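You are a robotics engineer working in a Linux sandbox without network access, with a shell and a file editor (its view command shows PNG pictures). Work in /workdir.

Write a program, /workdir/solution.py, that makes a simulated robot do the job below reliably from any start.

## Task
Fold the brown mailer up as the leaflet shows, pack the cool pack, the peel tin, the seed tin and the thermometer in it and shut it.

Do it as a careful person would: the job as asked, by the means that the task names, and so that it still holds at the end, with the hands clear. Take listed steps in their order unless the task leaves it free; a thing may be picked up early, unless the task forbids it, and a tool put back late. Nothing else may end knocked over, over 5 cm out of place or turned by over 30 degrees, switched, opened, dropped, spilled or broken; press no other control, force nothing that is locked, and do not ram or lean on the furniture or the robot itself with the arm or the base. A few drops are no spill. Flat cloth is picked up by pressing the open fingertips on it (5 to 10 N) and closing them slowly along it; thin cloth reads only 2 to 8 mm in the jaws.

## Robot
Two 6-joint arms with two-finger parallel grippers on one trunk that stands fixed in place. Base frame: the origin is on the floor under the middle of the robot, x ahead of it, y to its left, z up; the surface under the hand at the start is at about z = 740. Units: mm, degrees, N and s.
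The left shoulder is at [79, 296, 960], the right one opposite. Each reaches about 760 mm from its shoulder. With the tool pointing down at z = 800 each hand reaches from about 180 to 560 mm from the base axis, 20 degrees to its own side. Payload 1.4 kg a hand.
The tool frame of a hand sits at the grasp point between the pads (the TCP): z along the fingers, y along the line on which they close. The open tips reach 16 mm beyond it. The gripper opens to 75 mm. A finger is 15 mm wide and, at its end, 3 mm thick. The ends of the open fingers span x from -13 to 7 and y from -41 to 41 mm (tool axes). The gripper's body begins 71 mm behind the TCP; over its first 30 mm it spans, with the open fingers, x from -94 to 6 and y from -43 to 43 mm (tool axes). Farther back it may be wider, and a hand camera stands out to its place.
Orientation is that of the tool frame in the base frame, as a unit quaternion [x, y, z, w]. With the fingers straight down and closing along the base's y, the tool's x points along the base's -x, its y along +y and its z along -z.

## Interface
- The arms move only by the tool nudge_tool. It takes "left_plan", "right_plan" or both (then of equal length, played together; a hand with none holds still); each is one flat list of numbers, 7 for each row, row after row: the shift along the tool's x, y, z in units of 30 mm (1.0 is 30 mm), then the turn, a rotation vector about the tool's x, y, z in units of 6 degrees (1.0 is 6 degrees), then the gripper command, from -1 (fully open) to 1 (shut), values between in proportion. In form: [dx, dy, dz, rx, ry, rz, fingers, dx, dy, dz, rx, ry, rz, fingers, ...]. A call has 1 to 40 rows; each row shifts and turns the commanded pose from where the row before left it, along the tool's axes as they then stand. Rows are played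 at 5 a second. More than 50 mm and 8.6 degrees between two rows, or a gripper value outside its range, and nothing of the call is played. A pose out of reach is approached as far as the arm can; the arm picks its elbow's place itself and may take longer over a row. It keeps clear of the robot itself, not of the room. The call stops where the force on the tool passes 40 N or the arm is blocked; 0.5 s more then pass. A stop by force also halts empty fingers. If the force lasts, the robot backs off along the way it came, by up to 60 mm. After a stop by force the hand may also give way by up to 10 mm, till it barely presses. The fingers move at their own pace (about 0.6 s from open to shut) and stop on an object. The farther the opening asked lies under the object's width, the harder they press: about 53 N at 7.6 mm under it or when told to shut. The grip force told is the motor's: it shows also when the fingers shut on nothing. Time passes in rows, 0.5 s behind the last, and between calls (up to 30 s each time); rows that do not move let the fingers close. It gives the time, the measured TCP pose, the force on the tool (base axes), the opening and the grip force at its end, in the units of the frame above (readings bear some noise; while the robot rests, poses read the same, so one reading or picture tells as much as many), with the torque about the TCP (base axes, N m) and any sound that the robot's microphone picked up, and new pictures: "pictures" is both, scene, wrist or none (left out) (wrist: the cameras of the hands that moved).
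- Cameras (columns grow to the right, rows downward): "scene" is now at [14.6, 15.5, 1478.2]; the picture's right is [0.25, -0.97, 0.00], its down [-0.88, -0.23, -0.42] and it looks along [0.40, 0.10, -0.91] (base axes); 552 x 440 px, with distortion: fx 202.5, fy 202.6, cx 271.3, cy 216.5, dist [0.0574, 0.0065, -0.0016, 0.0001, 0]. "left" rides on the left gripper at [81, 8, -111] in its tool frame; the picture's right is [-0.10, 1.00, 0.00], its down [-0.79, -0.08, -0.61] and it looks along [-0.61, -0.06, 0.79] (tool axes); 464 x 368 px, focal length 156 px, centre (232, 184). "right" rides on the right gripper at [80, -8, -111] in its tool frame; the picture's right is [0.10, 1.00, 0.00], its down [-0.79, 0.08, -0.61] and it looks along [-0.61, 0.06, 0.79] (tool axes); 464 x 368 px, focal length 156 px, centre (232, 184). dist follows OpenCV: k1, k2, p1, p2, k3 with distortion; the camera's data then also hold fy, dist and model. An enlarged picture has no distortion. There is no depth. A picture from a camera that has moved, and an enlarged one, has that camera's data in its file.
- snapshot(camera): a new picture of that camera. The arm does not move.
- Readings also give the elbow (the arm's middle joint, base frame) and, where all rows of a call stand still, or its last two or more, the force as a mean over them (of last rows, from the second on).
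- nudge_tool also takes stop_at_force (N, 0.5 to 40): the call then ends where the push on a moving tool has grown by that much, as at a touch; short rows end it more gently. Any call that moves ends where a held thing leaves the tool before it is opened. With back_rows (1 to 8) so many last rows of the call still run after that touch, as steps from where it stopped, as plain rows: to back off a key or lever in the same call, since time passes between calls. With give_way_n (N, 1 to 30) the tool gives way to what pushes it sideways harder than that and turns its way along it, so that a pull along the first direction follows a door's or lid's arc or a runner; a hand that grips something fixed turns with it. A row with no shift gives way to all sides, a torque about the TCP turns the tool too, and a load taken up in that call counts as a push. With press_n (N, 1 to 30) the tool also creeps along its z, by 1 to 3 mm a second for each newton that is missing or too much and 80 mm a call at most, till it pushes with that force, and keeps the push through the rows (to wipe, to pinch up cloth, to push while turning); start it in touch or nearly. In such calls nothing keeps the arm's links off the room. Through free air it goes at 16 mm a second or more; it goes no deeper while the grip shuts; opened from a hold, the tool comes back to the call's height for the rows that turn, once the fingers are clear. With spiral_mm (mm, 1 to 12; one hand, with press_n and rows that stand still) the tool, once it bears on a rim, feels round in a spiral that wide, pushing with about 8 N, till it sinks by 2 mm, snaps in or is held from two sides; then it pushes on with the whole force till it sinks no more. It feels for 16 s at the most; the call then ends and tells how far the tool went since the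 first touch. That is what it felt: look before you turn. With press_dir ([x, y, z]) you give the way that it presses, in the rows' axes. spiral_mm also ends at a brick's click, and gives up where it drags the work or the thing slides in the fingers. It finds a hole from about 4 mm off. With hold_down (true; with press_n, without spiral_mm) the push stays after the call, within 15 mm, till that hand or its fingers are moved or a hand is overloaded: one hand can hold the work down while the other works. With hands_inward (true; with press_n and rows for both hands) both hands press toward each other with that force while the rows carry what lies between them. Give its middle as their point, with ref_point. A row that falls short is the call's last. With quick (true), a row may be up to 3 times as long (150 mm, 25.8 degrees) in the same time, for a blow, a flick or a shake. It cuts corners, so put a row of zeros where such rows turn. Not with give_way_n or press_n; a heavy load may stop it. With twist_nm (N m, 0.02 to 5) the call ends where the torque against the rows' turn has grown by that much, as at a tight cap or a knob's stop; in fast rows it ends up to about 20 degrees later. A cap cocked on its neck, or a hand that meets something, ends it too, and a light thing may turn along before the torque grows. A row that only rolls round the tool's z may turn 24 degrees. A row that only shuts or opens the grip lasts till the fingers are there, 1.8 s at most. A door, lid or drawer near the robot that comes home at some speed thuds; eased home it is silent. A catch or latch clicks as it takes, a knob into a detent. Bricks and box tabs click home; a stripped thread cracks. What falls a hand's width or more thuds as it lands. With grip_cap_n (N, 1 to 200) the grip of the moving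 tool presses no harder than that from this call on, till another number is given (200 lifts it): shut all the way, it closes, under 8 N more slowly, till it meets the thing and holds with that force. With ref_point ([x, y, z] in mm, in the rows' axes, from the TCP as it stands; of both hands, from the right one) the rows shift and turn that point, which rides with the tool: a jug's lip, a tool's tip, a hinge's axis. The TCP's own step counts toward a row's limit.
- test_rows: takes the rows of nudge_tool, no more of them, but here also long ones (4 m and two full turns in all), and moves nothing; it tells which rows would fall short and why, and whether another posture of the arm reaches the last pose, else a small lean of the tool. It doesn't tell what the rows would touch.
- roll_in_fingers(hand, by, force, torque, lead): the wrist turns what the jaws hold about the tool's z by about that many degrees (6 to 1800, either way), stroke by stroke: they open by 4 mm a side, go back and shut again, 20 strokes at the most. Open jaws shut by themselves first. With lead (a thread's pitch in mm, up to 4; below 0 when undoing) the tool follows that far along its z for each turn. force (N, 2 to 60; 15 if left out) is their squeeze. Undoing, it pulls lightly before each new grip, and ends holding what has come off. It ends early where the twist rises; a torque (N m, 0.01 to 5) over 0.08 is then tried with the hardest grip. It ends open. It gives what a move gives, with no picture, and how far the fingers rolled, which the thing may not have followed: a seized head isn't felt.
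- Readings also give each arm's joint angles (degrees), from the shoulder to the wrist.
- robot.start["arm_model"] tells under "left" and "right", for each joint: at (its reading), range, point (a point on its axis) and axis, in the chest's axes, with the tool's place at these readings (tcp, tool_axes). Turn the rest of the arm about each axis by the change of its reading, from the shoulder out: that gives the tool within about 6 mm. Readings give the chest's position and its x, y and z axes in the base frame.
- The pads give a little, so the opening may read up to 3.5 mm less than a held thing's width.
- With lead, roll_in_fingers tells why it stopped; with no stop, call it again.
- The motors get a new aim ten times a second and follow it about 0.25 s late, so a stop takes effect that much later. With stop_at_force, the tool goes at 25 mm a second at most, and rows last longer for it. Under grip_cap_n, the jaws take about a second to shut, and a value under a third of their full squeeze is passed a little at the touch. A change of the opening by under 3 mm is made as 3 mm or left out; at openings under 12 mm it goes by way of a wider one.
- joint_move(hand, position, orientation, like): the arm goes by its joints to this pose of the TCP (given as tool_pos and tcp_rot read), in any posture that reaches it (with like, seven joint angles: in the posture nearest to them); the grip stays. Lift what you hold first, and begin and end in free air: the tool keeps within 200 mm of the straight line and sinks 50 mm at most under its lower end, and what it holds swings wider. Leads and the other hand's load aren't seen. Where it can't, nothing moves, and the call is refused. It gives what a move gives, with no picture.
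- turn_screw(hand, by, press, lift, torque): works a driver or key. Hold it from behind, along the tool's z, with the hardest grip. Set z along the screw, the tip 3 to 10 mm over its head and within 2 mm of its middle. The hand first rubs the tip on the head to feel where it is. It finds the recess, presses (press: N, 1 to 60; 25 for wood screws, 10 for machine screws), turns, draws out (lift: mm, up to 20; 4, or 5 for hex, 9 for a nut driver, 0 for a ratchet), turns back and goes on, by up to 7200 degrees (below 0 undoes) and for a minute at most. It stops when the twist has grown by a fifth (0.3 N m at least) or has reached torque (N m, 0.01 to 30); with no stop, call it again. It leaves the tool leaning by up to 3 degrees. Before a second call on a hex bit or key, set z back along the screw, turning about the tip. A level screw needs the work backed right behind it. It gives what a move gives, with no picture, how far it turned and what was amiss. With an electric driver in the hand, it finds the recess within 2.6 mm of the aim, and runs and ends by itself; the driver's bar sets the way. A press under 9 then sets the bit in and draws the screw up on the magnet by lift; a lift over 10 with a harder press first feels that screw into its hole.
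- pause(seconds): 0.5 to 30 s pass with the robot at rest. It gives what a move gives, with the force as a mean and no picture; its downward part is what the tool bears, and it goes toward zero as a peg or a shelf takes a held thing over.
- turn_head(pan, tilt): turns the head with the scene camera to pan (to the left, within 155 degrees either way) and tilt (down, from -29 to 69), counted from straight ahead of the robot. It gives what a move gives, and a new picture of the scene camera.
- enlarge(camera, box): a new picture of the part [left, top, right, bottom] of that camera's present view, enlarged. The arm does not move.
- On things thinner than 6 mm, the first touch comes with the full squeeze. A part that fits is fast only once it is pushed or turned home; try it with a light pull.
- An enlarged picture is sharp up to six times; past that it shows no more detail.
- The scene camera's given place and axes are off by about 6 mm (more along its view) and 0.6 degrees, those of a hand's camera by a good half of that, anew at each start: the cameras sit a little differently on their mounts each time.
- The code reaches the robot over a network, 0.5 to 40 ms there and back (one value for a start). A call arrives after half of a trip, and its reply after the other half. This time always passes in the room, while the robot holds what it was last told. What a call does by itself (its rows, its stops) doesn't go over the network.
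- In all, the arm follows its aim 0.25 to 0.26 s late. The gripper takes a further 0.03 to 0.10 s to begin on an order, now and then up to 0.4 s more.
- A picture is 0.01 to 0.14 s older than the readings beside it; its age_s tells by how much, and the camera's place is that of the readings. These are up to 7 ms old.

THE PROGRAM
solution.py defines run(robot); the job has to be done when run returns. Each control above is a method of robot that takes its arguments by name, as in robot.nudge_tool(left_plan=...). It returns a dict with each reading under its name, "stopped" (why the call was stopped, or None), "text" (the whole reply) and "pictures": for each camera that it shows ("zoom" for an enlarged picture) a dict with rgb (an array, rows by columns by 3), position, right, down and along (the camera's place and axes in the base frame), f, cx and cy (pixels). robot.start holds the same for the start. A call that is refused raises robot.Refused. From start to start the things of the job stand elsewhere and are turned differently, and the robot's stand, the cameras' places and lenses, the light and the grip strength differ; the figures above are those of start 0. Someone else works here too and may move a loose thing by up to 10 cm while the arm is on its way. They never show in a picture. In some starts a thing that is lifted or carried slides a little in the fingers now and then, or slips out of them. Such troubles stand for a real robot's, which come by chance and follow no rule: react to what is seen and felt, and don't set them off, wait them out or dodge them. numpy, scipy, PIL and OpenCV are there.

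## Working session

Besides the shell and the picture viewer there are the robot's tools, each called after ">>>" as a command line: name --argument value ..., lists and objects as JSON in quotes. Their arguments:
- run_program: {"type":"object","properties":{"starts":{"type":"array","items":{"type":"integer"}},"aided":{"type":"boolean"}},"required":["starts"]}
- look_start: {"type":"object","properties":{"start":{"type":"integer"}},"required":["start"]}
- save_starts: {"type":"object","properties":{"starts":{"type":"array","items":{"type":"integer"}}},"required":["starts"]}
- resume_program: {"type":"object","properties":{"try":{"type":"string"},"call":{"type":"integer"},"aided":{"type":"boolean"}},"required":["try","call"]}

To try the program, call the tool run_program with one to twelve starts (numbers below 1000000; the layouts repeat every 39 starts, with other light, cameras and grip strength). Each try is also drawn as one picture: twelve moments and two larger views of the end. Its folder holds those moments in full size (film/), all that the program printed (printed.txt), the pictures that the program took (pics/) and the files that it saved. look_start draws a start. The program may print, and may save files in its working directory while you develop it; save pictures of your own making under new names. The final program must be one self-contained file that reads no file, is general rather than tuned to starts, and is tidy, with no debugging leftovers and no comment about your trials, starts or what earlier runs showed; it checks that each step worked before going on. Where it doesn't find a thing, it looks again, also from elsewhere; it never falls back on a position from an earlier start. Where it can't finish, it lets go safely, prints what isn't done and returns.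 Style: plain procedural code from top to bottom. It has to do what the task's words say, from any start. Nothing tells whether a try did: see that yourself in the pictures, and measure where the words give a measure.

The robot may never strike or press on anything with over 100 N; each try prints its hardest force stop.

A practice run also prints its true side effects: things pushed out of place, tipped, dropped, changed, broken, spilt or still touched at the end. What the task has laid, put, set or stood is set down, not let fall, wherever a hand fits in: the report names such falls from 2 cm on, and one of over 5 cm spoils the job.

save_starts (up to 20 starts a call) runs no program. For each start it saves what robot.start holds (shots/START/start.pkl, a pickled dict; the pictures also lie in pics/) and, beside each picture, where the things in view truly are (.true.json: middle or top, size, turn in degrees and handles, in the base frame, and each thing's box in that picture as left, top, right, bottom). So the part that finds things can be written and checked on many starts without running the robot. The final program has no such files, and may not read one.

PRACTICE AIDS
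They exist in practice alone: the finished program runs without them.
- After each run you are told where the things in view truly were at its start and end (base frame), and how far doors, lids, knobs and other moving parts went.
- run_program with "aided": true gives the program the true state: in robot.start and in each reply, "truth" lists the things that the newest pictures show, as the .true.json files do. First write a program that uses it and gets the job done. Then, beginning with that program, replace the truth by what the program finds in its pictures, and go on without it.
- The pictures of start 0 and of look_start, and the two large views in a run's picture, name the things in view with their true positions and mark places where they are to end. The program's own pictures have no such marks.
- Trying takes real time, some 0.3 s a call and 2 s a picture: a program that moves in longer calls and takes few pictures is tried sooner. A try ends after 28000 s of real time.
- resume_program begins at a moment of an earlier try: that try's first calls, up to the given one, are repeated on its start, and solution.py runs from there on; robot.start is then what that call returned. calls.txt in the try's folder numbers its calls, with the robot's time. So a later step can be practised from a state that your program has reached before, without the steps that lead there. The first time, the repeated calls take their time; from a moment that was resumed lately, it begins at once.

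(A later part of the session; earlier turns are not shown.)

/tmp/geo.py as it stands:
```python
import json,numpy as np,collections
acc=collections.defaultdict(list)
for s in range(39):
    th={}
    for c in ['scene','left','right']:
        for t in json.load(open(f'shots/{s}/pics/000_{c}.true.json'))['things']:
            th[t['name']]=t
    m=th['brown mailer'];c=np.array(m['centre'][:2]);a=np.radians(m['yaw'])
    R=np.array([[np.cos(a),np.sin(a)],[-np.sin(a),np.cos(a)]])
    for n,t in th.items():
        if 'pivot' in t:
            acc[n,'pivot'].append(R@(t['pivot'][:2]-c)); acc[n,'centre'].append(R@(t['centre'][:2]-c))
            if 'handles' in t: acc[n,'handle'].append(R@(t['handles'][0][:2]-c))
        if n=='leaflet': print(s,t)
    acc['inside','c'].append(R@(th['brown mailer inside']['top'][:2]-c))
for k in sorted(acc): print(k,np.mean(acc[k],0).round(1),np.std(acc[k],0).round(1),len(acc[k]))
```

```bash
cd /workdir && cat job.py && cat e6.py && cat dev0.py
```

```text
MIDDLE = np.array([0, 60, THICK])
def pose2(B): return np.array([B[0, 3], B[1, 3], np.degrees(np.arctan2(B[1, 0], B[0, 0]))])
def placed(A, B, t): return between(A @ shift(MIDDLE), B @ shift(MIDDLE), t) @ shift(-MIDDLE)
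def upright(hand, p, lean=0, roll=0): return aim(lean, np.degrees(np.arctan2(p[1] - 300 * SIDE[hand], p[0] - 60)), roll)
def slide(B, spots, press=7):
    A = G['B']; dz = {h: 0 for h in spots}
    def g(h, t, z=0, f=0, pull=0):
        p = xf(placed(A, B, t), [*spots[h], THICK]); d = xf(placed(A, B, t + .01), [*spots[h], THICK]) - p
        return world(upright(h, p), p + UP * (z + dz[h]), TIP, f * (pull * d / norm(d) - UP))
    travel(**{h: g(h, 0, 35) for h in spots})
    drive(**{h: [g(h, 0, 7), g(h, 0), g(h, 0, 0, press)] for h in spots}, mm=10)
    for h in spots: dz[h] += bear(h, press + 3)
    drive(**{h: [g(h, t, 0, press, 1.0) for t in np.linspace(0, 1, 6)] for h in spots}, mm=20)
    drive(**{h: [g(h, 1, 3), g(h, 1, 35)] for h in spots}, mm=15)
    G['B'] = B

def flap_axes(out, a):
    d = np.array([*out, 0.0])
    return cs(a) * d + sn(a) * UP, cs(a) * UP - sn(a) * d
def toward_robot(): return G['B'][:3, :3].T @ [-1, 0, 0]
def pinch_up(hand, crease, out, length, tilt=45, dip=-1.5, cap=22):
    """One fingertip in the crease, the other on the flap's edge; the hand tilts and takes the flap up."""
    c, d = np.array([*crease, THICK]), np.array([*out, 0.0]); wide = length + 13
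    def way(t, f=0, z=0, w=0, share=0):
        e, n = flap_axes(out, t); R = axes(-n, x=toward_robot())
        return goal(R, c + share * length * e + UP * z, (0, np.sign(R[:, 1] @ e) * (share - .5) * length, 16), -f * UP, w)
    level = lambda f, z, w=wide: way(dip, f, z - 1.4 - length / 2 * sn(dip), w, .5)
    travel(**{hand: level(0, 40)})
    drive(**{hand: [level(0, 8), level(0, 0), level(14, 0)]}, mm=8)
    dz = bear(hand, 21)
    drive(**{hand: level(14, dz, 0)}, settle=5, grip_cap_n=cap); print('   shut', width(hand), force(hand)[2])
    for t in ([7, 13] if tilt < 15 else [7, tilt * .6, tilt]):
        ok = drive(**{hand: way(t, 16, dz)}, deg=6, grip_cap_n=cap if t < 8 else 22) and width(hand) > length - 10; print('   tilt', t, width(hand), force(hand)[2])
        if not ok: break
        if t < tilt: dz += bear(hand, 21)
    peek('pinched')
    drive(**{hand: [way(t / 2, 10, dz), way(t / 2, 0, 5)]}, deg=6)
    drive(**{hand: way(t / 2, 0, 8, wide)}, settle=1, grip_cap_n=200)
    drive(**{hand: way(t / 2, 0, 50, wide)})
    return ok

def above(hand, g, height):
    """The goal lifted to that height over the table, leant forward as far as the arm needs."""
    p = xf(g['T'], TIP); p[2] = TABLE + height
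    side = np.cross(p - [60, 300 * SIDE[hand], 0], UP) * [1, 1, 0]
    return max((world(rot(side, a) @ g['T'][:3, :3], p, w=g['w']) for a in range(0, 41, 5)), key=lambda o: min(room(hand, o['T']), 8))
def hop(hand, g, height=250):
    travel(**{hand: [above(hand, stay(hand), height), above(hand, g, height)]})
    drive(**{hand: g}, mm=35)
def hold(hand, R, spot, press=22, height=0):
    g = lambda z, f: goal(R, [*spot, THICK + z], lowest(R), -f * UP)
    if height: hop(hand, g(40, 0), height)
    else: travel(**{hand: back_off(g(40, 0), 60)})
    drive(**{hand: g(10, 0)}, mm=20)
    drive(**{hand: [g(0, 0), g(0, press - 6)]}, mm=5); bear(hand, press); sh('hold', hand)
def let_go(hand, mm=60, up=40):
    g = stay(hand)
    drive(**{hand: [back_off(g, 0, 4), back_off(g, mm, up)]}, mm=25)
def poke(crease, out, r, z, lean, F=(0, 0), w=0):
    """Fingers that point in over a crease; the upper one's tip is r outside the crease and z above the table."""
    d = np.array([*out, 0.0]); R = axes(-sn(lean) * d - cs(lean) * UP, x=toward_robot())
    return goal(R, [*crease, 0] + r * d + z * UP, (0, -(w / 2 + 3) * np.sign(R[:, 1] @ d), 16), F[0] * d + F[1] * UP, w)
def on_flap(crease, out, a, r, lean, f=0):
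    return poke(crease, out, r * cs(a) + 1.4 * sn(a), 1.4 + r * sn(a) - 1.4 * cs(a), lean, (-f * sn(a), f * cs(a)))
def overfold(hand, crease, out, start, lean, peak=136):
    """Pushes a long wall on from `start` to past upright, and lets it come back."""
    way = lambda a: on_flap(crease, out, a, 46, np.interp(a, [60, 110], [lean, 40]), 1 + a / 20)
    drive(**{hand: [way(a) for a in np.linspace(start, peak, 9)]}, mm=10); sh('peak', hand)
    insist(hand, 4, 2); peek('peak')
    drive(**{hand: [dict(way(a), F=way(a)['F'] * (a - 70) / 70) for a in (120, 100, 80, 65)]}, mm=15)
    drive(**{hand: back_off(stay(hand), 40, 20)})
def fold_back(holder, hand):
    c, out = (0, 56.5), (0, 1)
    hold(holder, axes([0, sn(56), -cs(56)], x=toward_robot()), (0, -20))
    travel(**{hand: poke(c, out, 250, 50, 57)})
    drive(**{hand: [poke(c, out, 234, 10, 57), poke(c, out, 202, 10, 57)]}, mm=10); sh('under', hand); peek('under')
    drive(**{hand: [poke(c, out, r, z, 57) for r, z in ((194, 55), (172, 105), (128, 150))]}, mm=20); peek('up')
    drive(**{hand: [poke(c, out, r, z, 57, (-2, 1)) for r, z in ((108, 112), (68, 80), (39, 43))]}, mm=15); sh('down', hand); peek('down')
    overfold(hand, c, out, 55, 57)
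    let_go(holder)
def fold_front(holder, hand):
    c, out = (0, -56.5), (0, -1)
    hold(holder, aim(10, 0, 0) if toward_robot()[0] < 0 else aim(10, 180, 0), (0, 18), height=250)
    travel(**{hand: poke(c, out, 85, 50, 50)})
    drive(**{hand: [poke(c, out, 70, 10, 50), poke(c, out, 44, 10, 50)]}, mm=10); sh('under', hand); peek('under')
    overfold(hand, c, out, 20, 50)
    let_go(holder, 40, 40); hop(holder, home(holder))
def run(robot):
    resume(robot,'031',57)
    for dip,cap in ((-2,13),(-3.5,13),(-5,13),(-3.5,9),(-5,9),(-6.5,9)):
        print('DIP',dip,cap)
        pinch_up('left',(0,224),(0,1),52.5,10,dip,cap);look()
        pinch_up('right',(-30,-56.5),(0,-1),58,10,dip,cap);look()
import pickle, time, cv2, glob
np.set_printoptions(precision=1, suppress=True, linewidth=160)
LOG = []
def strip(b):
    if isinstance(b, dict): return {x: strip(y) for x, y in b.items() if x != 'rgb' and not callable(y)}
    return b
def log(kind, r, **k):
    d = {a: b for a, b in r.items() if a not in ('pictures', 'arm_model')}
    d['pics'] = strip(r.get('pictures', {})); d['kind'] = kind; d.update(k); d['n'] = len(LOG)
    d['G'] = strip({a: b for a, b in G.items() if a not in ('robot', 'r')}); d['ERR'] = ERR
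    for c, p in r.get('pictures', {}).items(): cv2.imwrite(f'L{len(LOG):03d}_{c}.png', p['rgb'][..., ::-1])
    if r.get('stopped'): print('STOPPED', len(LOG), r['stopped'][:90])
    if kind == 'nudge_tool':
        for l in r['text'].split('\n'):
            if not l.startswith(('time', 'left_', 'right_', 'chest', 'head', 'left joints', 'right joints', 'stops so far', 'stopped in')): print('   NOTE', len(LOG), l[:200])
    LOG.append(0); pickle.dump(d, open('log.pkl', 'ab'))
def entries(name):
    f = open(glob.glob(f'/workdir/runs/{name}*/log.pkl')[0], 'rb'); out = []
    while True:
        try: e = pickle.load(f)
        except EOFError: return out
        out += e if isinstance(e, list) else [e]
def resume(robot, name, n):
    L = [e for e in entries(name) if e['n'] == n][-1]
    G.update(L['G']); G['robot'] = robot; G['r'] = robot.start
    if 'left' not in G:
        for h in SIDE: G[h] = dict(G['H'][h], cmd=G['cmd'][h], w=(1 - G['grip'][h]) * 37.5, adrift=True)
    for h in SIDE: ERR[h][:] = L['ERR'][h]
    LOG.extend([0] * n); log('start', robot.start)
def mark(tag):
    log('mark', G['r']); LOG.pop(); print('MARK', tag, len(LOG) - 1)
def sh(tag, hand):
    g = G[hand]; Ri = G['B'][:3, :3].T
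    print(len(LOG) - 1, tag, hand[0], xf(inv(G['B']) @ where(hand), g['at']), 'miss', Ri @ miss(hand), 'ff', Ri @ g['F'], 'F', Ri @ force(hand), 'w', width(hand))
def zoom(X, w=60):
    p = G['scene']
    d = np.array(X) - p['position']; q = np.array([d @ p['right'], d @ p['down']]) / (d @ p['along']) * p['f'] + [p['cx'], p['cy']]
    return call('enlarge', camera='scene', box=[q[0] - w, q[1] - w * .797, q[0] + w, q[1] + w * .797])
def hzoom(hand, point=(0, 0, 16), w=40):
    q = project({'f': 156.5, 'cx': 232, 'cy': 184}, mount(hand), np.array(point, float))[0]
    return call('enlarge', camera=hand, box=[q[0] - w, q[1] - w * .793, q[0] + w, q[1] + w * .793])
def truth_state(r):
    ang = {}; B = None
    for t in r.get('truth', []):
        if t['name'] == 'brown mailer': B = (*t['centre'], t['yaw'], t['tilt'])
        if 'now' in t:
            w = t['name'].split()[2:]; s = {'left': 'L', 'right': 'R'}.get(w[0], ''); w = ' '.join(w[bool(s):])
            ang[{'front wall': 'front', 'back wall': 'back', 'tuck flap': 'tuck', 'front ear': 'fear', 'back ear': 'bear', 'outer wall': 'outer', 'inner wall': 'inner', 'wall top': 'top', 'lid wing': 'wing'}.get(w, w) + s] = t['now']
    return B, ang
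def peek(tag='', w=60):
    B, ang = truth_state(zoom(xf(G['B'], [0, 20, 50]), w))
    print(len(LOG) - 1, tag, 'box', B, ' '.join(f'{n}:{a:.0f}' for n, a in sorted(ang.items()) if abs(a) > 1.5))
    return B, ang
def look(tag='', w=70):
    B, ang = peek(tag, w)
    if B: G['B'] = flat(*(np.array([B[0], B[1], B[3]]) + G['dB']))
    G.setdefault('ang', {}).update(ang)
```

```bash
cd /workdir && cat kin.py vis0.py cal0.py geo.py
```

```text
import numpy as np
from scipy.spatial.transform import Rotation as Rot

SIDE = {'left': 1.0, 'right': -1.0}
LIMITS = np.array([[-148, 173], [-88, 118], [2, 175], [-88, 88], [2, 178], [-118, 118]], float)

def rot(axis, deg):
    axis = np.asarray(axis, float)
    return Rot.from_rotvec(axis / np.linalg.norm(axis) * np.radians(deg)).as_matrix()

def pose(R, p):
    T = np.eye(4); T[:3, :3] = R; T[:3, 3] = p
    return T

def chain(hand):
    s = SIDE[hand]
    P = np.array([[60, 300 * s, 919], [80, 300 * s, 960], [80, 300 * s, 1224], [20, 300 * s, 1469], [-19.5, 300 * s, 1543], [20, 300 * s, 1543]], float)
    A = np.array([[0, 0, -s], [0, 1, 0], [0, 1, 0], [0, 1, 0], [-s, 0, 0], [0, 1, 0]], float)
    return P, A, pose([[1, 0, 0], [0, 0, -s], [0, s, 0]], [64, 133.7 * s, 1543])

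def fk(hand, q, full=False):
    P, A, T0 = chain(hand)
    T = np.eye(4); pts = []; axs = []
    for j in range(6):
        pts.append(T[:3, :3] @ P[j] + T[:3, 3]); axs.append(T[:3, :3] @ A[j])
        R = rot(A[j], q[j]); T = T @ pose(R, P[j] - R @ P[j])
    return (T @ T0, np.array(pts), np.array(axs)) if full else T @ T0

def ik(hand, T):
    """Joint angles (elbow up) and their least distance from a limit; that is negative out of reach."""
    s = SIDE[hand]
    x, z = T[:3, 0], T[:3, 2]
    W = T[:3, 3] - 166.3 * z - 44 * x - [60, 300 * s, 960]
    az = np.arctan2(W[1], W[0])
    e = np.array([np.cos(az), np.sin(az), 0]); n = np.array([-e[1], e[0], 0])
    pitch = np.arctan2(z @ e, z[2]) % (2 * np.pi)
    q5 = np.degrees(np.arccos(np.clip(-s * (z @ n), -1, 1)))
    r = W @ e - 20 - 74 * np.sin(pitch); h = W[2] - 74 * np.cos(pitch)
    d = np.hypot(r, h); a, b = 264.0, np.hypot(245, 60)
    c = (d * d - a * a - b * b) / (2 * a * b)
    bend = np.arccos(np.clip(c, -1, 1))
    q2 = np.arctan2(r, h) - np.arctan2(b * np.sin(bend), a + b * np.cos(bend))
    q3 = bend + np.arctan2(60, 245)
    a5 = e * np.cos(pitch) - np.array([0, 0, np.sin(pitch)])
    q6 = np.degrees(np.arctan2(-s * (np.cross(a5, x) @ z), a5 @ x))
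    q = np.array([-s * np.degrees(az), np.degrees(q2), np.degrees(q3), np.degrees(pitch - q2 - q3), q5, q6])
    margin = min((q - LIMITS[:, 0]).min(), (LIMITS[:, 1] - q).min(), (a + b - d) / 2)
    return q, margin
import cv2
from scipy.ndimage import map_coordinates, gaussian_filter
THICK = 2.8
HALF = [(0, -104), (5.2, -105.4), (9.1, -109.2), (10.5, -114.5), (90, -114.5), (90, -112.3), (117, -110.5), (141.7, -96.3), (141.7, -63.3), (138, -60), (92, -60), (92, -57.7),
        (151.3, -57.7), (151.3, -54.5), (213.5, -51), (213.5, 51), (151.3, 54.5), (151.3, 57.7), (92, 57.7), (92, 60), (138, 60), (141.7, 63.3), (141.7, 96.3), (117, 110.5), (90, 112.3), (90, 114.4),
        (82.2, 114.4), (82.2, 117.5), (93, 120), (104, 126.5), (117, 141), (131, 163.5), (131, 200.5), (82.2, 217.5), (82.2, 224), (77.2, 224), (77.2, 254.5), (75.5, 263), (70.8, 270), (63.6, 274.8), (55.2, 276.5), (0, 276.5)]
OUTLINE = np.array(HALF + [(-u, v) for u, v in HALF[-2:0:-1]], float)
def samples(poly, step=4.0, least=7):
    P = []; N = []
    for a, b in zip(poly, np.roll(poly, -1, 0)):
        L = np.linalg.norm(b - a)
        if L < least or (abs(a[1] - b[1]) < .1 and 57 < abs(a[1]) < 61): continue
        n = max(1, int(L / step)); t = (b - a) / L
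        for i in range(n):
            P.append(a + (b - a) * (i + .5) / n); N.append([t[1], -t[0]])
    return np.array(P), np.array(N)
EP, EN = samples(OUTLINE)
def cam_pose(p):
    R = np.array([p['right'], p['down'], p['along']], float).T
    return pose(Rot.from_matrix(R).as_matrix(), p['position'])
def project(p, C, X):
    d = (X - C[:3, 3]) @ C[:3, :3]
    z = np.maximum(d[..., 2:], 1.0)
    return d[..., :2] / z * p['f'] + [p['cx'] - .5, p['cy'] - .5], d[..., 2]
def twist(x):
    return pose(Rot.from_rotvec(x[3:6]).as_matrix(), x[:3])
def fit_flat(p, C, k=None, ranges=(24, 16, 10, 6, 4, 3, 3)):
    """C: camera pose in the blank's frame (z=0 table)."""
    im = p['rgb'].astype(float)
    s = im.sum(2) + 1
    ratio = (im[..., 0] - im[..., 2]) / s
    if k is None: k = 1.22
    ch = gaussian_filter(im[..., 0] - k * im[..., 2], .6)
    X = np.c_[EP, np.full(len(EP), THICK)]; Xn = X + np.c_[EN, np.zeros(len(EP))] * .5
    for rg in ranges:
        q, z = project(p, C, X); q2, _ = project(p, C, Xn + 0)
        Xt = X + np.c_[-EN[:, 1], EN[:, 0], np.zeros(len(EP))] * .5
        t = project(p, C, Xt)[0] - q; n = np.c_[t[:, 1], -t[:, 0]]; n /= np.linalg.norm(n, axis=1)[:, None] + 1e-9
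        n *= np.sign(((q2 - q) * n).sum(1))[:, None]
        ok = (z > 20) & (q[:, 0] > 3) & (q[:, 1] > 3) & (q[:, 0] < im.shape[1] - 4) & (q[:, 1] < im.shape[0] - 4)
        d = np.arange(-rg - 3, rg + 3.01, .5)
        Q = q[:, None] + n[:, None] * d[None, :, None]
        c = map_coordinates(ch, [Q[..., 1], Q[..., 0]], order=1, mode='nearest')
        lum = map_coordinates(s, [Q[..., 1], Q[..., 0]], order=1, mode='nearest')
        g = c[:, 4:-8] - c[:, 8:-4]
        g = g * (lum[:, 12:] > .45 * lum[:, :-12])
        j = g[:, 1:-1].argmax(1) + 1; i = np.arange(len(j))
        a, b, e = g[i, j - 1], g[i, j], g[i, j + 1]
        off = d[6:-6][j] + .5 * np.clip(.5 * (a - e) / np.minimum(a - 2 * b + e, -1e-6), -1, 1)
        ok &= b > 14
        J = np.stack([((project(p, C @ twist(np.eye(6)[m] * h), X)[0] - q) * n).sum(1) / h for m, h in enumerate([.1] * 3 + [1e-3] * 3)], 1)
        x = np.zeros(6)
        for it in range(8):
            r = off - J @ x; sc = max(.35, rg / 3 / (1 + it))
            w = ok / (1 + (r / sc) ** 2) ** 2
            H = J.T @ (J * w[:, None]) + np.diag([1e-2] * 3 + [200] * 3) * rg / 10
            x = np.linalg.solve(H, J.T @ (w * off))
        C = C @ twist(x)
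    r = off - J @ x; good = ok & (abs(r) < 1)
    return C, good, r, np.linalg.inv(H)
from scipy.optimize import least_squares
TABLE = 740.0
MOUNT = {'left': pose(Rot.from_rotvec([-.496, -.5476, 1.6018]).as_matrix(), [80.45, 7.72, -111.41]),
         'right': pose(Rot.from_rotvec([-.5337, -.4833, 1.4155]).as_matrix(), [80.48, -7.76, -110.64])}
TIPS = np.array([[6, -39, 15.5], [6, 39, 15.5]])
SAG = np.array([0, .02, .13, .55, .7, 1.0])
SPREAD = np.array([1, 1, 1, 2, 2, 2, 3, 3, 3, .35, .35, .35, 1e-3, .04, .1, .3, .4, .5])
ERR = {h: np.zeros(18) for h in SIDE}

def weight_torques(hand, q):
    T, P, A = fk(hand, q, True)
    C = np.array([P[0], (P[1] + P[2]) / 2, (P[2] + P[3]) / 2, P[4], P[5], T[:3, 3] - 100 * T[:3, 2] - 35 * T[:3, 0]])
    m = np.array([0, 1.4, 1.0, .45, .4, .7]) * 9.8e-3
    return np.array([np.cross(m[j:] @ (C[j:] - P[j]), [0, 0, -1]) @ A[j] for j in range(6)])

def joint_error(hand, q, e=None, tau=None):
    e = ERR[hand] if e is None else e
    return e[:6] + (SAG + e[12:18]) * (weight_torques(hand, q) if tau is None else tau)

def mount(hand, e=None):
    e = ERR[hand] if e is None else e
    return MOUNT[hand] @ twist(np.r_[e[6:9], np.radians(e[9:12])])

def to_true(hand, T):
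    q = ik(hand, T)[0]
    return fk(hand, q + joint_error(hand, q))

def to_read(hand, T):
    q = ik(hand, T)[0]
    return fk(hand, q - joint_error(hand, q)) @ np.linalg.inv(fk(hand, q)) @ T

def flat(x, y, yaw):
    return pose(rot([0, 0, 1], yaw), [x, y, TABLE])

def find_tip(p, guess):
    im = cv2.GaussianBlur(p['rgb'].astype(np.float32).mean(2), (0, 0), .8)
    mag = p['f'] / 156.5; w = int(11 * mag)
    x0, y0 = np.round(guess).astype(int); xa, ya = max(x0 - w, 0), max(y0 - w, 0)
    sub = im[ya:y0 + w + 1, xa:x0 + w + 1]
    lo, hi = np.percentile(sub, 4), np.median(sub[:w // 2])
    if hi < lo + 25: return None
    lab = cv2.connectedComponents((sub < (lo + hi) / 2).astype('u1'))[1]
    ids = [i for i in np.unique(lab[-1]) if i]
    if not ids: return None
    ys, xs = np.nonzero(lab == max(ids, key=lambda i: (lab == i).sum()))
    if ys.min() == 0: return None
    return np.array([xa + xs[ys < ys.min() + 2 * mag].mean(), ya + ys.min() - .5])

def solve_cal(views, tips, blank):
    """views: (hand, q, C, info); tips: (hand, p, px)."""
    taus = [weight_torques(v[0], v[1]) for v in views]
    def res(x):
        e = {'left': x[3:21] * SPREAD, 'right': x[21:39] * SPREAD}; B = flat(*(blank + x[:3] * [12, 12, 2])); out = [x]
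        for (h, q, C, W), tau in zip(views, taus):
            E = np.linalg.inv(B @ C) @ fk(h, q + joint_error(h, q, e[h], tau)) @ mount(h, e[h])
            out.append(W @ np.r_[E[:3, 3], Rot.from_matrix(E[:3, :3]).as_rotvec()])
        for h, p, px in tips:
            out.append((project(p, mount(h, e[h]), TIPS)[0] - px).ravel() / (p['f'] / 156.5 * .35))
        return np.concatenate(out)
    s = least_squares(res, np.zeros(39), loss='soft_l1', f_scale=2.5)
    ERR['left'][:] = s.x[3:21] * SPREAD; ERR['right'][:] = s.x[21:39] * SPREAD
    return blank + s.x[:3] * [12, 12, 2], s

def view_weight(cov):
    return np.linalg.inv(np.linalg.cholesky(cov * .6 + np.diag([.5] * 3 + [np.radians(.08)] * 3) ** 2))
from scipy.spatial import ConvexHull
def mirror(P): return [(-u, v) for u, v in P][::-1]
def flipv(P): return [(u, -v) for u, v in P][::-1]
EAR = [(90, 60), (138, 60), (141.7, 63.3), (141.7, 96.3), (117, 110.5), (90, 112.3)]
WING = [(82.2, 117.5), (93, 120), (104, 126.5), (117, 141), (131, 163.5), (131, 200.5), (82.2, 217.5)]
TUCK = [(77.2, 224), (77.2, 254.5), (75.5, 263), (70.8, 270), (63.6, 274.8), (55.2, 276.5)]
def rect(u0, u1, v0, v1): return [(u0, v0), (u1, v0), (u1, v1), (u0, v1)]
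# name: parent, point on the crease, way out from it, outline in the flat blank
PANELS = {'base': (None, None, None, rect(-93.2, 93.2, -56.5, 56.5)),
          'front': ('base', (0, -56.5), (0, -1), rect(-90, 90, -114.5, -56.5)),
          'back': ('base', (0, 56.5), (0, 1), rect(-90, 90, 56.5, 114.4)),
          'lid': ('back', (0, 114.4), (0, 1), rect(-82.2, 82.2, 114.4, 224)),
          'tuck': ('lid', (0, 224), (0, 1), TUCK + mirror(TUCK))}
for s, n in ((1, 'R'), (-1, 'L')):
    m = (lambda P: P) if s > 0 else mirror
    PANELS['fear' + n] = ('front', (90 * s, 0), (s, 0), m(flipv(EAR)))
    PANELS['bear' + n] = ('back', (90 * s, 0), (s, 0), m(EAR))
    PANELS['outer' + n] = ('base', (93.2 * s, 0), (s, 0), m(rect(93.2, 151.3, -57.7, 57.7)))
    PANELS['top' + n] = ('outer' + n, (151.3 * s, 0), (s, 0), m(rect(151.3, 158.1, -54.5, 54.5)))
    PANELS['inner' + n] = ('top' + n, (158.1 * s, 0), (s, 0), m([(158.1, -54.2), (213.5, -51), (213.5, 51), (158.1, 54.2)]))
    PANELS['wing' + n] = ('lid', (82.2 * s, 0), (s, 0), m(WING))
def frames(ang):
    F = {'base': np.eye(4)}
    for n, (par, c, d, _) in PANELS.items():
        if par:
            R = rot([d[1], -d[0], 0], ang.get(n, 0)); c = np.array([*c, 1.4])
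            F[n] = F[par] @ pose(R, c - R @ c)
    return F
class Hull:
    def __init__(s, V, step=6):
        s.V = np.array(V, float); h = ConvexHull(s.V); s.E = np.unique(h.equations.round(6), axis=0); s.tri = h.simplices
        ed = set()
        for i, t in enumerate(h.simplices):
            for k in range(3):
                if abs(h.equations[i, :3] @ h.equations[h.neighbors[i, k], :3]) < .9999: ed.add(tuple(sorted(np.delete(t, k))))
        s.edges = list(ed); s.N = h.equations[:, :3]
        s.P = np.concatenate([np.linspace(s.V[a], s.V[b], 2 + int(np.linalg.norm(s.V[a] - s.V[b]) / step)) for a, b in ed])
    def dist(s, X): return (X @ s.E[:, :3].T + s.E[:, 3]).max(1)
def block(x0, x1, y0, y1, z0, z1): return [(x, y, z) for x in (x0, x1) for y in (y0, y1) for z in (z0, z1)]
def drum(c, ax, r, a, b, n=10):
    ax = np.array(ax, float); ax /= np.linalg.norm(ax); e = np.cross(ax, [.3, .5, .81]); e /= np.linalg.norm(e); f = np.cross(ax, e)
    return [np.array(c) + ax * t + r * (e * np.cos(k * 2 * np.pi / n) + f * np.sin(k * 2 * np.pi / n)) for t in (a, b) for k in range(n)]
FSEC = [(16, -6, 3), (0, -15, 5.5), (-20, -38, 10), (-33, -50, 16), (-56, -92, 28)]
FING = [[Hull([(x, s * y, z) for z, x0, t in FSEC[i:i + 2] for x in (x0, 6.5) for y in (0, t)], 4) for i in range(4)] for s in (-1, 1)]
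BODY = [Hull(block(-94, 6, -43, 43, -101, -56)), Hull(drum((-44, 0, 0), (0, 0, 1), 32, -200, -101)), Hull(block(67, 97, -22, 22, -130, -96)), Hull(block(0, 70, -8, 8, -128, -108))]
PH = {n: Hull([(u, v, z) for u, v in p[3] for z in (0, 2.8)], 4) for n, p in PANELS.items()}
def hand_parts(T, w):
    out = [(f'fing{i}', h, T @ pose(np.eye(3), [0, s * w / 2, 0])) for s, hs in zip((-1, 1), FING) for i, h in enumerate(hs)]
    return out + [(n, h, T) for n, h in zip(('body', 'motor', 'cam', 'rod'), BODY)]
def arm_parts(hand, T):
    q = ik(hand, T)[0]; _, P, A = fk(hand, q, True); out = []
    for n, a, b, r in (('upper', P[1], P[2], 42), ('fore', P[2], P[3], 40), ('wrist', P[3], P[5], 40)):
        out.append((n, Hull(drum(a, b - a, r, -r * .8, np.linalg.norm(b - a) + r * .8, 8), 15), np.eye(4)))
    return out
def box_parts(B, ang): return [(n, PH[n], B @ F) for n, F in frames(ang).items()]
def clearance(A, B):
    out = {}
    for n, h, T in A:
        for m, g, S in B:
            D = np.linalg.inv(S) @ T
            d = min(g.dist(xf(D, h.P)).min(), h.dist(xf(np.linalg.inv(D), g.P)).min())
            out[n, m] = min(d, out.get((n, m), 1e9))
    return out
def closest(A, B, k=3, lim=1e9):
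    c = sorted(clearance(A, B).items(), key=lambda t: t[1])[:k]
    return ' '.join(f'{a}/{b}:{d:.0f}' for (a, b), d in c if d < lim)
def render(groups, B, views=((0, 89.9), (0, 5), (90, 5), (40, 30)), size=420, scale=.85, centre=(0, 20, 70)):
    ims = []; Bi = np.linalg.inv(B)
    for az, el in views:
        R = (rot([0, 0, 1], az) @ rot([1, 0, 0], 90 - el)); im = np.full((size, size, 3), 255, 'u1'); zb = np.full((size, size), -1e9)
        for parts, col in groups:
            for n, h, T in parts:
                V = (xf(Bi @ T, h.V) - centre) @ R; N = h.N @ (Bi @ T)[:3, :3].T @ R
                Q = np.c_[size / 2 + V[:, 0] * scale, size / 2 - V[:, 1] * scale]
                for t, nn in zip(h.tri, N):
                    if nn[2] < .02: continue
                    m = np.zeros((size, size), 'u1'); cv2.fillConvexPoly(m, np.round(Q[t] * 16).astype('i4'), 1, shift=4); ys, xs = np.nonzero(m)
                    z = np.clip(V[t[0], 2] - (nn[0] * (xs - Q[t[0], 0]) - nn[1] * (ys - Q[t[0], 1])) / scale / nn[2], V[t, 2].min(), V[t, 2].max()); ok = z > zb[ys, xs]
                    zb[ys[ok], xs[ok]] = z[ok]; im[ys[ok], xs[ok]] = np.array(col) * (.65 + .35 * (nn @ [.4, .5, .77]))
        ims.append(im)
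    return np.hstack(ims)
def mind(A, B): return min(clearance(A, B).values())
```

```bash
cd /workdir && cat old/dev1.py && cat dry.py && cat lib.py && cat e7.py e8.py && ls runs && ls start0/pics shots/24 shots/24/pics
```

```text
def where(hand):
    return to_true(hand, read(hand))
def tipped(p, *a):
    """tool pose whose fingertip end (tool point 0,0,16) is at p"""
    T = tool(p, *a); T[:3, 3] -= 16 * T[:3, 2]; return T
def tip_of(T):
    return T[:3, 3] + 16 * T[:3, 2]
def go(mm=30, deg=7, **k):
    for h in SIDE:
        if h in k:
            way = k[h] if isinstance(k[h], list) else [k[h]]
            for T in way:
                if ik(h, T)[1] < 1: print('UNREACHABLE', h, T[:3, 3], ik(h, T))
            k[h] = [to_read(h, T) for T in way]
    return move(mm, deg, **k)
def truth_blank():
    t = [t for t in G['r']['truth'] if t['name'] == 'brown mailer'][0]
    return np.array([t['centre'][0], t['centre'][1], t['yaw']])
def angles(r, tag=''):
    t = [t for t in r['truth'] if t['name'] == 'brown mailer'][0]
    ab = lambda n: ''.join(w[0] for w in n.split()[2:])
    print(f'{len(LOG)-1:3d}', tag, 'box', t['centre'], t['yaw'], t['tilt'], {ab(t['name']): t['now'] for t in r['truth'] if 'now' in t and abs(t['now']) > .5})
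def zoom(X, w=60, tag=''):
    p = G['scene']
    d = np.array(X) - p['position']; q = np.array([d @ p['right'], d @ p['down']]) / (d @ p['along']) * p['f'] + [p['cx'], p['cy']]
    r = call('enlarge', camera='scene', box=[q[0] - w, q[1] - w * .797, q[0] + w, q[1] + w * .797])
    if 'truth' in r: angles(r, tag)
    return r
def st(tag, hand, B=None):
    T = where(hand); C = to_true(hand, G['cmd'][hand]); Bi = np.linalg.inv(G['B'])
    print(f"{len(LOG)-1:3d} {tag:10s} {hand[0]} tip", tip_of(Bi @ T), 'cmd', tip_of(Bi @ C), 'F', Bi[:3, :3] @ G['r'][hand + '_contact_force'], 'w', G['r'][hand + '_grip_width'])
def calibrate(blank):
    views = []; tips = []; B = flat(*blank)
    for h in SIDE:
        s = SIDE[h]; home = G['cmd'][h].copy(); zs = []
        for i, (dx, dy, hz, yaw, lean, tw) in enumerate([(0, 90, 850, -10, 10, -40), (20, 0, 820, -70, 25, -70), (-30, 30, 820, 30, 20, -20), (0, 70, 830, -110, 25, -100), (30, -10, 850, -30, 35, -50)]):
            T = tool([blank[0] + dx, blank[1] + s * dy, hz], s * yaw, lean, s * tw)
            r = go(**{h: T}, mm=45, deg=8, pictures='wrist', settle=1, grip=-1)
            p = r['pictures'][h]
            C, good, res, cov = fit_flat(p, np.linalg.inv(B) @ where(h) @ mount(h))
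            print('view', h, good.sum(), res[good].std().round(2))
            views.append((h, ik(h, read(h))[0], C, view_weight(cov)))
            if i in (1, 2, 3):
                z = call('enlarge', camera=h, box=[168, 113, 296, 214.5])['pictures']['zoom']; zs.append(z['rgb'])
        z['rgb'] = np.max(zs, 0)
        px = [find_tip(z, g) for g in project(z, MOUNT[h], TIPS)[0]]
        print(px); tips.append((h, z, np.array(px)))
        move(**{h: home}, mm=45, deg=8)
    b, s = solve_cal(views, tips, blank)
    pickle.dump((views, tips, blank), open('cal.pkl', 'wb'))
    print('blank', b, 'cost', s.cost); print(repr(ERR['left'].round(3).tolist()), repr(ERR['right'].round(3).tolist()))
    return b

def axes(z, x=None, y=None):
    z = np.array(z, float); z /= np.linalg.norm(z)
    if x is None: x = np.cross(y, z)
    x = np.array(x, float); x -= z * (x @ z); x /= np.linalg.norm(x)
    return np.array([x, np.cross(z, x), z]).T
def at(R, p, point=(0, 0, 16)):
    """pose in the box frame -> base frame; tool point `point` is at p"""
    return G['B'] @ pose(R, np.array(p, float) - R @ np.array(point, float))
def sn(a): return np.sin(np.radians(a))
def cs(a): return np.cos(np.radians(a))
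STIFF = np.array([200, 330, 250, 27, 30, 10.]) * np.pi / 180
def pushing(hand, T, F, point=(0, 0, 16)):
    """aim that makes the tool at pose T exert force F (box axes) at the tool point"""
    q = ik(hand, T)[0]; _, P, A = fk(hand, q, True); c = (T @ [*point, 1])[:3]
    tau = (np.cross((c - P) / 1e3, G['B'][:3, :3] @ np.array(F, float)) * A).sum(1)
    return fk(hand, q + tau / STIFF)
def pt(hand, point=(0, 0, 16)):
    return (np.linalg.inv(G['B']) @ where(hand) @ [*point, 1])[:3]
def pp(tag, hand, point=(0, 0, 16)):
    print(len(LOG) - 1, tag, hand[0], pt(hand, point), 'F', G['B'][:3, :3].T @ G['r'][hand + '_contact_force'], 'w', G['r'][hand + '_grip_width'])
def retruth():
    t = truth_blank(); G['B'] = flat(*(t + G['dB']))
def hzoom(hand, point=(0, 37.5, 16), w=40, tag=''):
    q = project({'f': 156.5, 'cx': 232, 'cy': 184}, mount(hand), np.array(point, float))[0]
    r = call('enlarge', camera=hand, box=[q[0] - w, q[1] - w * .793, q[0] + w, q[1] + w * .793])
    if 'truth' in r:
        try: angles(r, tag)
        except IndexError: print(len(LOG) - 1, tag, {t['name'][13:]: t['now'] for t in r['truth'] if 'now' in t})
    return r
import sys,os,glob,pickle,re,io,contextlib
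src=open('/workdir/solution.py').read(); os.chdir('/workdir/tmp'); S={}; exec(src.replace("pickle.dump(d, open('log.pkl', 'ab'))","pass"),S)
import numpy as np
Rot=S['Rot']; G=S['G']
m=re.search(r"resume\(robot, ?'(\d+)', ?(\d+)\)",src.split('def run(')[-1])
if not m: sys.exit()
LL=[e for e in S['entries'](m[1]) if 0<=e['n']<=int(m[2])]
L=[e for e in LL if 'left_tool_pos' in e][-1]; g=LL[-1]['G']
class R:
    class Refused(Exception): pass
    def __init__(s):
        s.start=s.r={k:v for k,v in L.items() if k not in('G','ERR','cmd','pics','kind','n','args','truth')}; s.T={h:(g[h]['cmd'] if h in g else g['cmd'][h]).copy() for h in S['SIDE']}; s.n=int(m[2]); s.r['pictures']={}
    def out(s):
        s.n+=1; s.r=dict(s.r,stopped=None,text='time')
        for h,T in s.T.items():
            T=S['to_read'](h,G[h]['T']); s.r[h+'_tool_pos']=T[:3,3].tolist(); s.r[h+'_tcp_rot']=Rot.from_matrix(T[:3,:3]).as_quat().tolist(); s.r[h+'_contact_force']=-G[h]['F']*1.35
        return s.r
    def nudge_tool(s,**k):
        s.r=dict(s.r); worst={}; n=max(len(k.get(h+'_plan',[])) for h in s.T)//7; near=(99,)
        for i in range(n):
            for h in s.T:
                if h+'_plan' not in k: continue
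                r=np.array(k[h+'_plan'][7*i:7*i+7])
                if np.linalg.norm(r[:3])*30>50 or np.linalg.norm(r[3:6])*6>8.6: print('!! row too long',s.n+1,r,file=sys.stderr)
                s.T[h]=s.T[h]@S['pose'](Rot.from_rotvec(np.radians(r[3:6]*6)).as_matrix(),r[:3]*30); s.r[h+'_grip_width']=(1-r[6])*37.5 if k.get('grip_cap_n',200)>100 and not (r[6]==1 and s.r[h+'_grip_width']==55) else 55
                mg=S['room'](h,s.T[h])
                if mg<worst.get(h,(2,))[0]: worst[h]=(round(mg),S['ik'](h,s.T[h])[0].round().tolist())
            if i%3==0 or i==n-1:
                P={h:S['hand_parts'](S['to_true'](h,s.T[h]),s.r[h+'_grip_width']) for h in s.T}
                if np.linalg.norm(s.T['left'][:3,3]-s.T['right'][:3,3])<330:
                    c=S['clearance'](*[P[h]+S['arm_parts'](h,s.T[h])[1:] for h in P]); a=min(c,key=c.get); near=min(near,(round(c[a]),a,i))
                for h in P:
                    if G.get('free') and h+'_plan' in k:
                        c=S['clearance'](P[h]+S['arm_parts'](h,s.T[h]),S['box_parts'](G['B'],G.get('ang',{}))); a=min(c,key=c.get)
                        if c[a]<worst.get(h+'box',(6,))[0]: worst[h+'box']=(round(c[a]),a,i)
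                    z=min((S['xf'](T,hh.V)[:,2].min()-740,nm) for nm,hh,T in P[h] if nm[:4]!='fing')
                    if z[0]<5 and h+'_plan' in k: worst[h+'low']=(round(z[0]),z[1])
        if near[0]<10: worst['hands']=near
        if worst: print('!!',s.n+1,worst,file=sys.stderr)
        return s.out()
    def __getattr__(s,a): return lambda **k: s.out()
S['DRY']=True
o=io.StringIO()
with contextlib.redirect_stdout(o if len(sys.argv)<2 else sys.stdout): r=R(); S['run'](r)
print('dry run ok, calls',r.n)
for f in ('kin','motion','dev0','vis0','cal0','geo','job'): exec(open(f'/workdir/{f}.py').read())
def scene(B, ang, L=None, R=None, wl=0, wr=0, out=None):
    g=[(box_parts(B,ang),(90,150,210))]; P={}
    for h,T,w,c in (('left',L,wl,(220,140,90)),('right',R,wr,(110,200,110))):
        if T is None: continue
        P[h]=hand_parts(T,w)+arm_parts(h,T); g.append((P[h],c)); q,m=ik(h,T)
        low=min(xf(S,hh.V)[:,2].min() for n,hh,S in P[h] if n!='fing0')-740
        print(h[0],'margin %.0f'%m,q.round(),'low %.0f'%low,'| box',closest(P[h],g[0][0],4,25))
    if len(P)==2: print('  hands',closest(P['left'],P['right']))
    im=render(g,B) if out else None
    if out: cv2.imwrite(out,im)
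    return im
def run(robot):
    resume(robot,'020',26);B=G['B'];np.set_printoptions(precision=2)
    T={'left':pose(aim(30,-60,0),[380,130,830]),'right':pose(aim(30,60,0),[380,-130,830])}
    move(**T);q0={h:ik(h,T[h])[0] for h in SIDE}
    def to(d):
        move(**{h:fk(h,q0[h]+d)@np.linalg.inv(fk(h,q0[h]))@T[h] for h in SIDE})
        print(f'{d:5.2f}',*[ik(h,read(h))[0]-q0[h] for h in SIDE],np.array(G['r']['left_contact_force']))
    for d in [0,.5,1,1.5,2,3,2.5,2,1.5,1,.5,0,-1,-.5,0,.5,1,4,-4,0,0]: to(d)
    call('pause',seconds=5);print('     ',*[ik(h,read(h))[0]-q0[h] for h in SIDE])
def probe(hand, Ts):
    A = G['cmd'][hand]; rows = []
    for B in Ts:
        D = np.linalg.inv(A) @ B; A = B
        rows += list(D[:3, 3] / 30) + list(np.degrees(Rot.from_matrix(D[:3, :3]).as_rotvec()) / 6) + [G['grip'][hand]]
    return G['robot'].test_rows(**{hand + '_plan': [float(x) for x in rows]})
def run(robot):
    resume(robot,'027',23); rng=np.random.default_rng(0); out=[]
    import re
    while len(out)<140:
        lean,tw,roll,y,z=rng.uniform(0,68),rng.uniform(-60,130),rng.uniform(-110,110),rng.uniform(-330,120),rng.choice([750,790,850])
        R=aim(lean,tw,roll); xs=np.arange(470,100,-10)
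        Ts=[pose(R,np.array([x,y,z])-16*R[:,2]) for x in xs]
        ok=[ik('right',T)[1]>4 for T in Ts]
        if sum(ok)<15: continue
        i=ok.index(True); j=(ok[i:]+[False]).index(False); Ts=Ts[i:i+j]
        if len(Ts)<10: continue
        t=probe('right',Ts)['text']; m=re.search(r'\(row (\d+): ([^;]*);',t)
        out.append((Ts,int(m[1]) if m else None,m[2] if m else '',t))
    pickle.dump(out,open('probe.pkl','wb'))
003_start0
004_start0
005_start0
006_start24
007_start24
008_start24
009_start24
010_start24
011_start24
012_start24
013_start24
014_start24
015_start24
016_start24
017_start24
018_start24
019_start24
020_start24
021_start24
022_start24
023_start24
024_start24
025_start24
026_start24
027_start24
028_start24
029_start24
030_start24
031_start24
032_start24
033_start24
034_start24
shots/24:
pics
start.pkl

shots/24/pics:
000_left.json
000_left.png
000_left.true.json
000_right.json
000_right.png
000_right.true.json
000_scene.json
000_scene.png
000_scene.true.json

start0/pics:
000_left.json
000_left.png
000_right.json
000_right.png
000_scene.json
000_scene.png
```

View /workdir/shots/24/pics/000_scene.png

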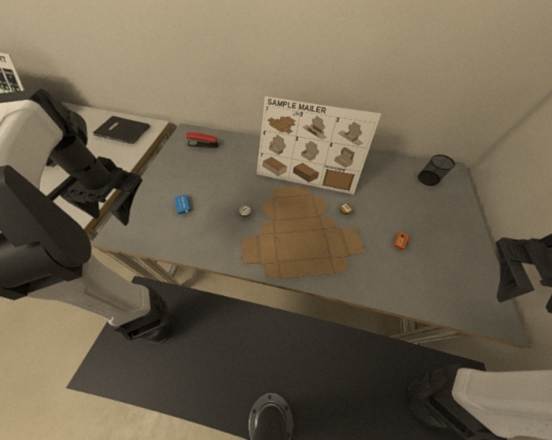

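```bash
cd /workdir && ls runs/034_start24 runs/031_start24 | head -80; cat runs/034_start24/printed.txt | tail -80; cat shots/24/pics/000_scene.true.json | head -c 5000
```

```text
runs/031_start24:
L047_zoom.png
L051_zoom.png
L057_zoom.png
L063_zoom.png
L068_zoom.png
L076_zoom.png
L078_zoom.png
L080_zoom.png
L085_zoom.png
L090_zoom.png
L100_zoom.png
L105_zoom.png
L112_zoom.png
L117_zoom.png
L124_zoom.png
calls.txt
film
film.png
log.pkl
pics
printed.txt
solution.py

runs/034_start24:
L057_zoom.png
L064_zoom.png
L068_zoom.png
L074_zoom.png
L078_zoom.png
L085_zoom.png
L089_zoom.png
L095_zoom.png
L099_zoom.png
L106_zoom.png
L110_zoom.png
L115_zoom.png
L119_zoom.png
L126_zoom.png
L130_zoom.png
L136_zoom.png
L140_zoom.png
L147_zoom.png
L151_zoom.png
L156_zoom.png
L160_zoom.png
L165_zoom.png
L169_zoom.png
L176_zoom.png
L180_zoom.png
calls.txt
film
film.png
log.pkl
pics
printed.txt
solution.py
DIP -2 13
   shut 60.3 16.1
   tilt 7 59.8 16.4
   tilt 13 51.5 17.4
64 pinched box (336.0, -55.0, 742.0, -3.0, 0) tuck:17
68  box (337.0, -57.0, 742.0, -2.0, 0) tuck:3
   shut 61.6 19.9
   tilt 7 61.4 18.4
   tilt 13 47.3 14.2
74 pinched box (337.0, -59.0, 741.0, -2.0, 0) tuck:3
78  box (338.0, -66.0, 742.0, -2.0, 0) tuck:3
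DIP -3.5 13
   shut 50.2 19.8
   tilt 7 49.9 19.2
   tilt 13 48.6 18.4
85 pinched box (337.0, -61.0, 742.0, -2.0, 0) tuck:17
89  box (340.0, -65.0, 742.0, -1.0, 0) tuck:4
   shut 54.6 20.2
   tilt 7 54.3 18.4
   tilt 13 54.3 16.4
95 pinched box (338.0, -69.0, 741.0, 0.0, 0) front:16 tuck:4
99  box (338.0, -65.0, 742.0, 0.0, 0) tuck:4
DIP -5 13
   shut 43.2 16.7
   tilt 7 43.2 14.1
   tilt 13 42.9 21.9
106 pinched box (335.0, -61.0, 742.0, -1.0, 0) tuck:17
110  box (336.0, -64.0, 741.0, -1.0, 0) tuck:4
   shut 46.5 20.2
   tilt 7 46.3 18.2
115 pinched box (334.0, -66.0, 741.0, 1.0, 0) front:11 tuck:4
119  box (334.0, -63.0, 741.0, 0.0, 0) front:2 tuck:4
DIP -3.5 9
   shut 50.7 18.9
   tilt 7 50.7 17.6
   tilt 13 48.4 18.6
126 pinched box (334.0, -58.0, 742.0, 0.0, 0) front:2 tuck:20
130  box (335.0, -62.0, 742.0, 1.0, 0) front:2 tuck:6
   shut 54.9 20.1
   tilt 7 54.9 20.0
   tilt 13 54.1 17.5
136 pinched box (335.0, -67.0, 741.0, 1.0, 0) front:16 tuck:6
140  box (335.0, -65.0, 742.0, 1.0, 0) front:2 tuck:6
DIP -5 9
   shut 45.5 16.5
   tilt 7 45.5 15.8
   tilt 13 45.2 18.9
147 pinched box (332.0, -61.0, 742.0, 0.0, 0) front:2 tuck:18
151  box (334.0, -65.0, 741.0, 1.0, 0) front:2 tuck:6
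   shut 46.0 23.3
   tilt 7 45.8 19.5
156 pinched box (332.0, -69.0, 741.0, 1.0, 0) front:11 tuck:6
160  box (332.0, -66.0, 742.0, 1.0, 0) front:3 tuck:6
DIP -6.5 9
   shut 40.6 15.6
   tilt 7 40.8 15.7
165 pinched box (326.0, -65.0, 742.0, 0.0, 0) front:3 tuck:10
169  box (327.0, -64.0, 742.0, 0.0, 0) front:3 tuck:4
   shut 40.3 19.2
   tilt 7 25.5 10.0
176 pinched box (323.0, -64.0, 742.0, 1.0, 0) tuck:4
180  box (323.0, -68.0, 742.0, 2.0, 0) tuck:4
{"time_s": 0.0, "things": [{"name": "brown mailer", "centre": [415.0, -8.0, 741.0], "size": [186.0, 113.0, 3.0], "yaw": -72.0, "tilt": 0, "foot_top_z": [740.0, 743.0], "box": [274, 229, 331, 262]}, {"name": "cool pack", "centre": [483.0, 480.0, 749.0], "size": [84.0, 50.0, 18.0], "yaw": -146.0, "tilt": 0, "foot_top_z": [740.0, 758.0], "box": [175, 195, 191, 214]}, {"name": "brown mailer inside", "top": [419.0, -6.0, 743.0], "size": [142.0, 86.0], "yaw": -72.0}, {"name": "peel tin", "centre": [507.0, 230.0, 749.0], "size": [46.0, 46.0, 18.0], "yaw": -20.0, "tilt": 0, "foot_top_z": [740.0, 758.0], "box": [239, 206, 251, 217]}, {"name": "seed tin", "centre": [605.0, -152.0, 749.0], "size": [46.0, 46.0, 18.0], "yaw": -138.0, "tilt": 0, "foot_top_z": [740.0, 758.0], "box": [340, 203, 352, 215]}, {"name": "thermometer", "centre": [508.0, -346.0, 748.0], "size": [60.0, 32.0, 16.0], "yaw": -20.0, "tilt": 0, "foot_top_z": [740.0, 756.0], "box": [393, 232, 409, 250]}, {"name": "brown mailer right front ear", "centre": [372.0, -143.0, 741.0], "handles": [[382.0, -160.0, 741.0]], "moves": "turns", "axis": [-0.95, -0.32, 0.0], "pivot": [362.0, -120.0, 741.0], "now": -0.0, "shut_open": [90.0, 0.0], "box": [330, 257, 348, 273]}, {"name": "brown mailer left inner wall", "centre": [357.0, 170.0, 741.0], "handles": [[350.0, 189.0, 741.0]], "moves":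 "turns", "axis": [0.95, 0.32, 0.0], "pivot": [366.0, 142.0, 741.0], "now": 0.0, "shut_open": [90.0, 0.0], "box": [241, 236, 259, 264]}, {"name": "brown mailer right inner wall", "centre": [474.0, -185.0, 741.0], "handles": [[481.0, -204.0, 741.0]], "moves": "turns", "axis": [-0.95, -0.32, 0.0], "pivot": [465.0, -158.0, 741.0], "now": 0.0, "shut_open": [90.0, 0.0], "box": [341, 228, 365, 255]}, {"name": "brown mailer right wall top", "centre": [464.0, -155.0, 741.0], "moves": "turns", "axis": [-0.95, -0.32, 0.0], "pivot": [463.0, -151.0, 741.0], "now": 0.0, "shut_open": [90.0, 0.0], "box": [340, 228, 349, 255]}, {"name": "brown mailer left wall top", "centre": [367.0, 139.0, 741.0], "moves": "turns", "axis": [0.95, 0.32, 0.0], "pivot": [368.0, 136.0, 741.0], "now": 0.0, "shut_open": [90.0, 0.0], "box": [257, 236, 260, 263]}, {"name": "brown mailer right outer wall", "centre": [454.0, -124.0, 741.0], "moves": "turns", "axis": [-0.95, -0.32, 0.0], "pivot": [445.0, -96.0, 741.0], "now": -0.0, "shut_open": [90.0, 0.0], "box": [324, 227, 348, 258]}]}
```

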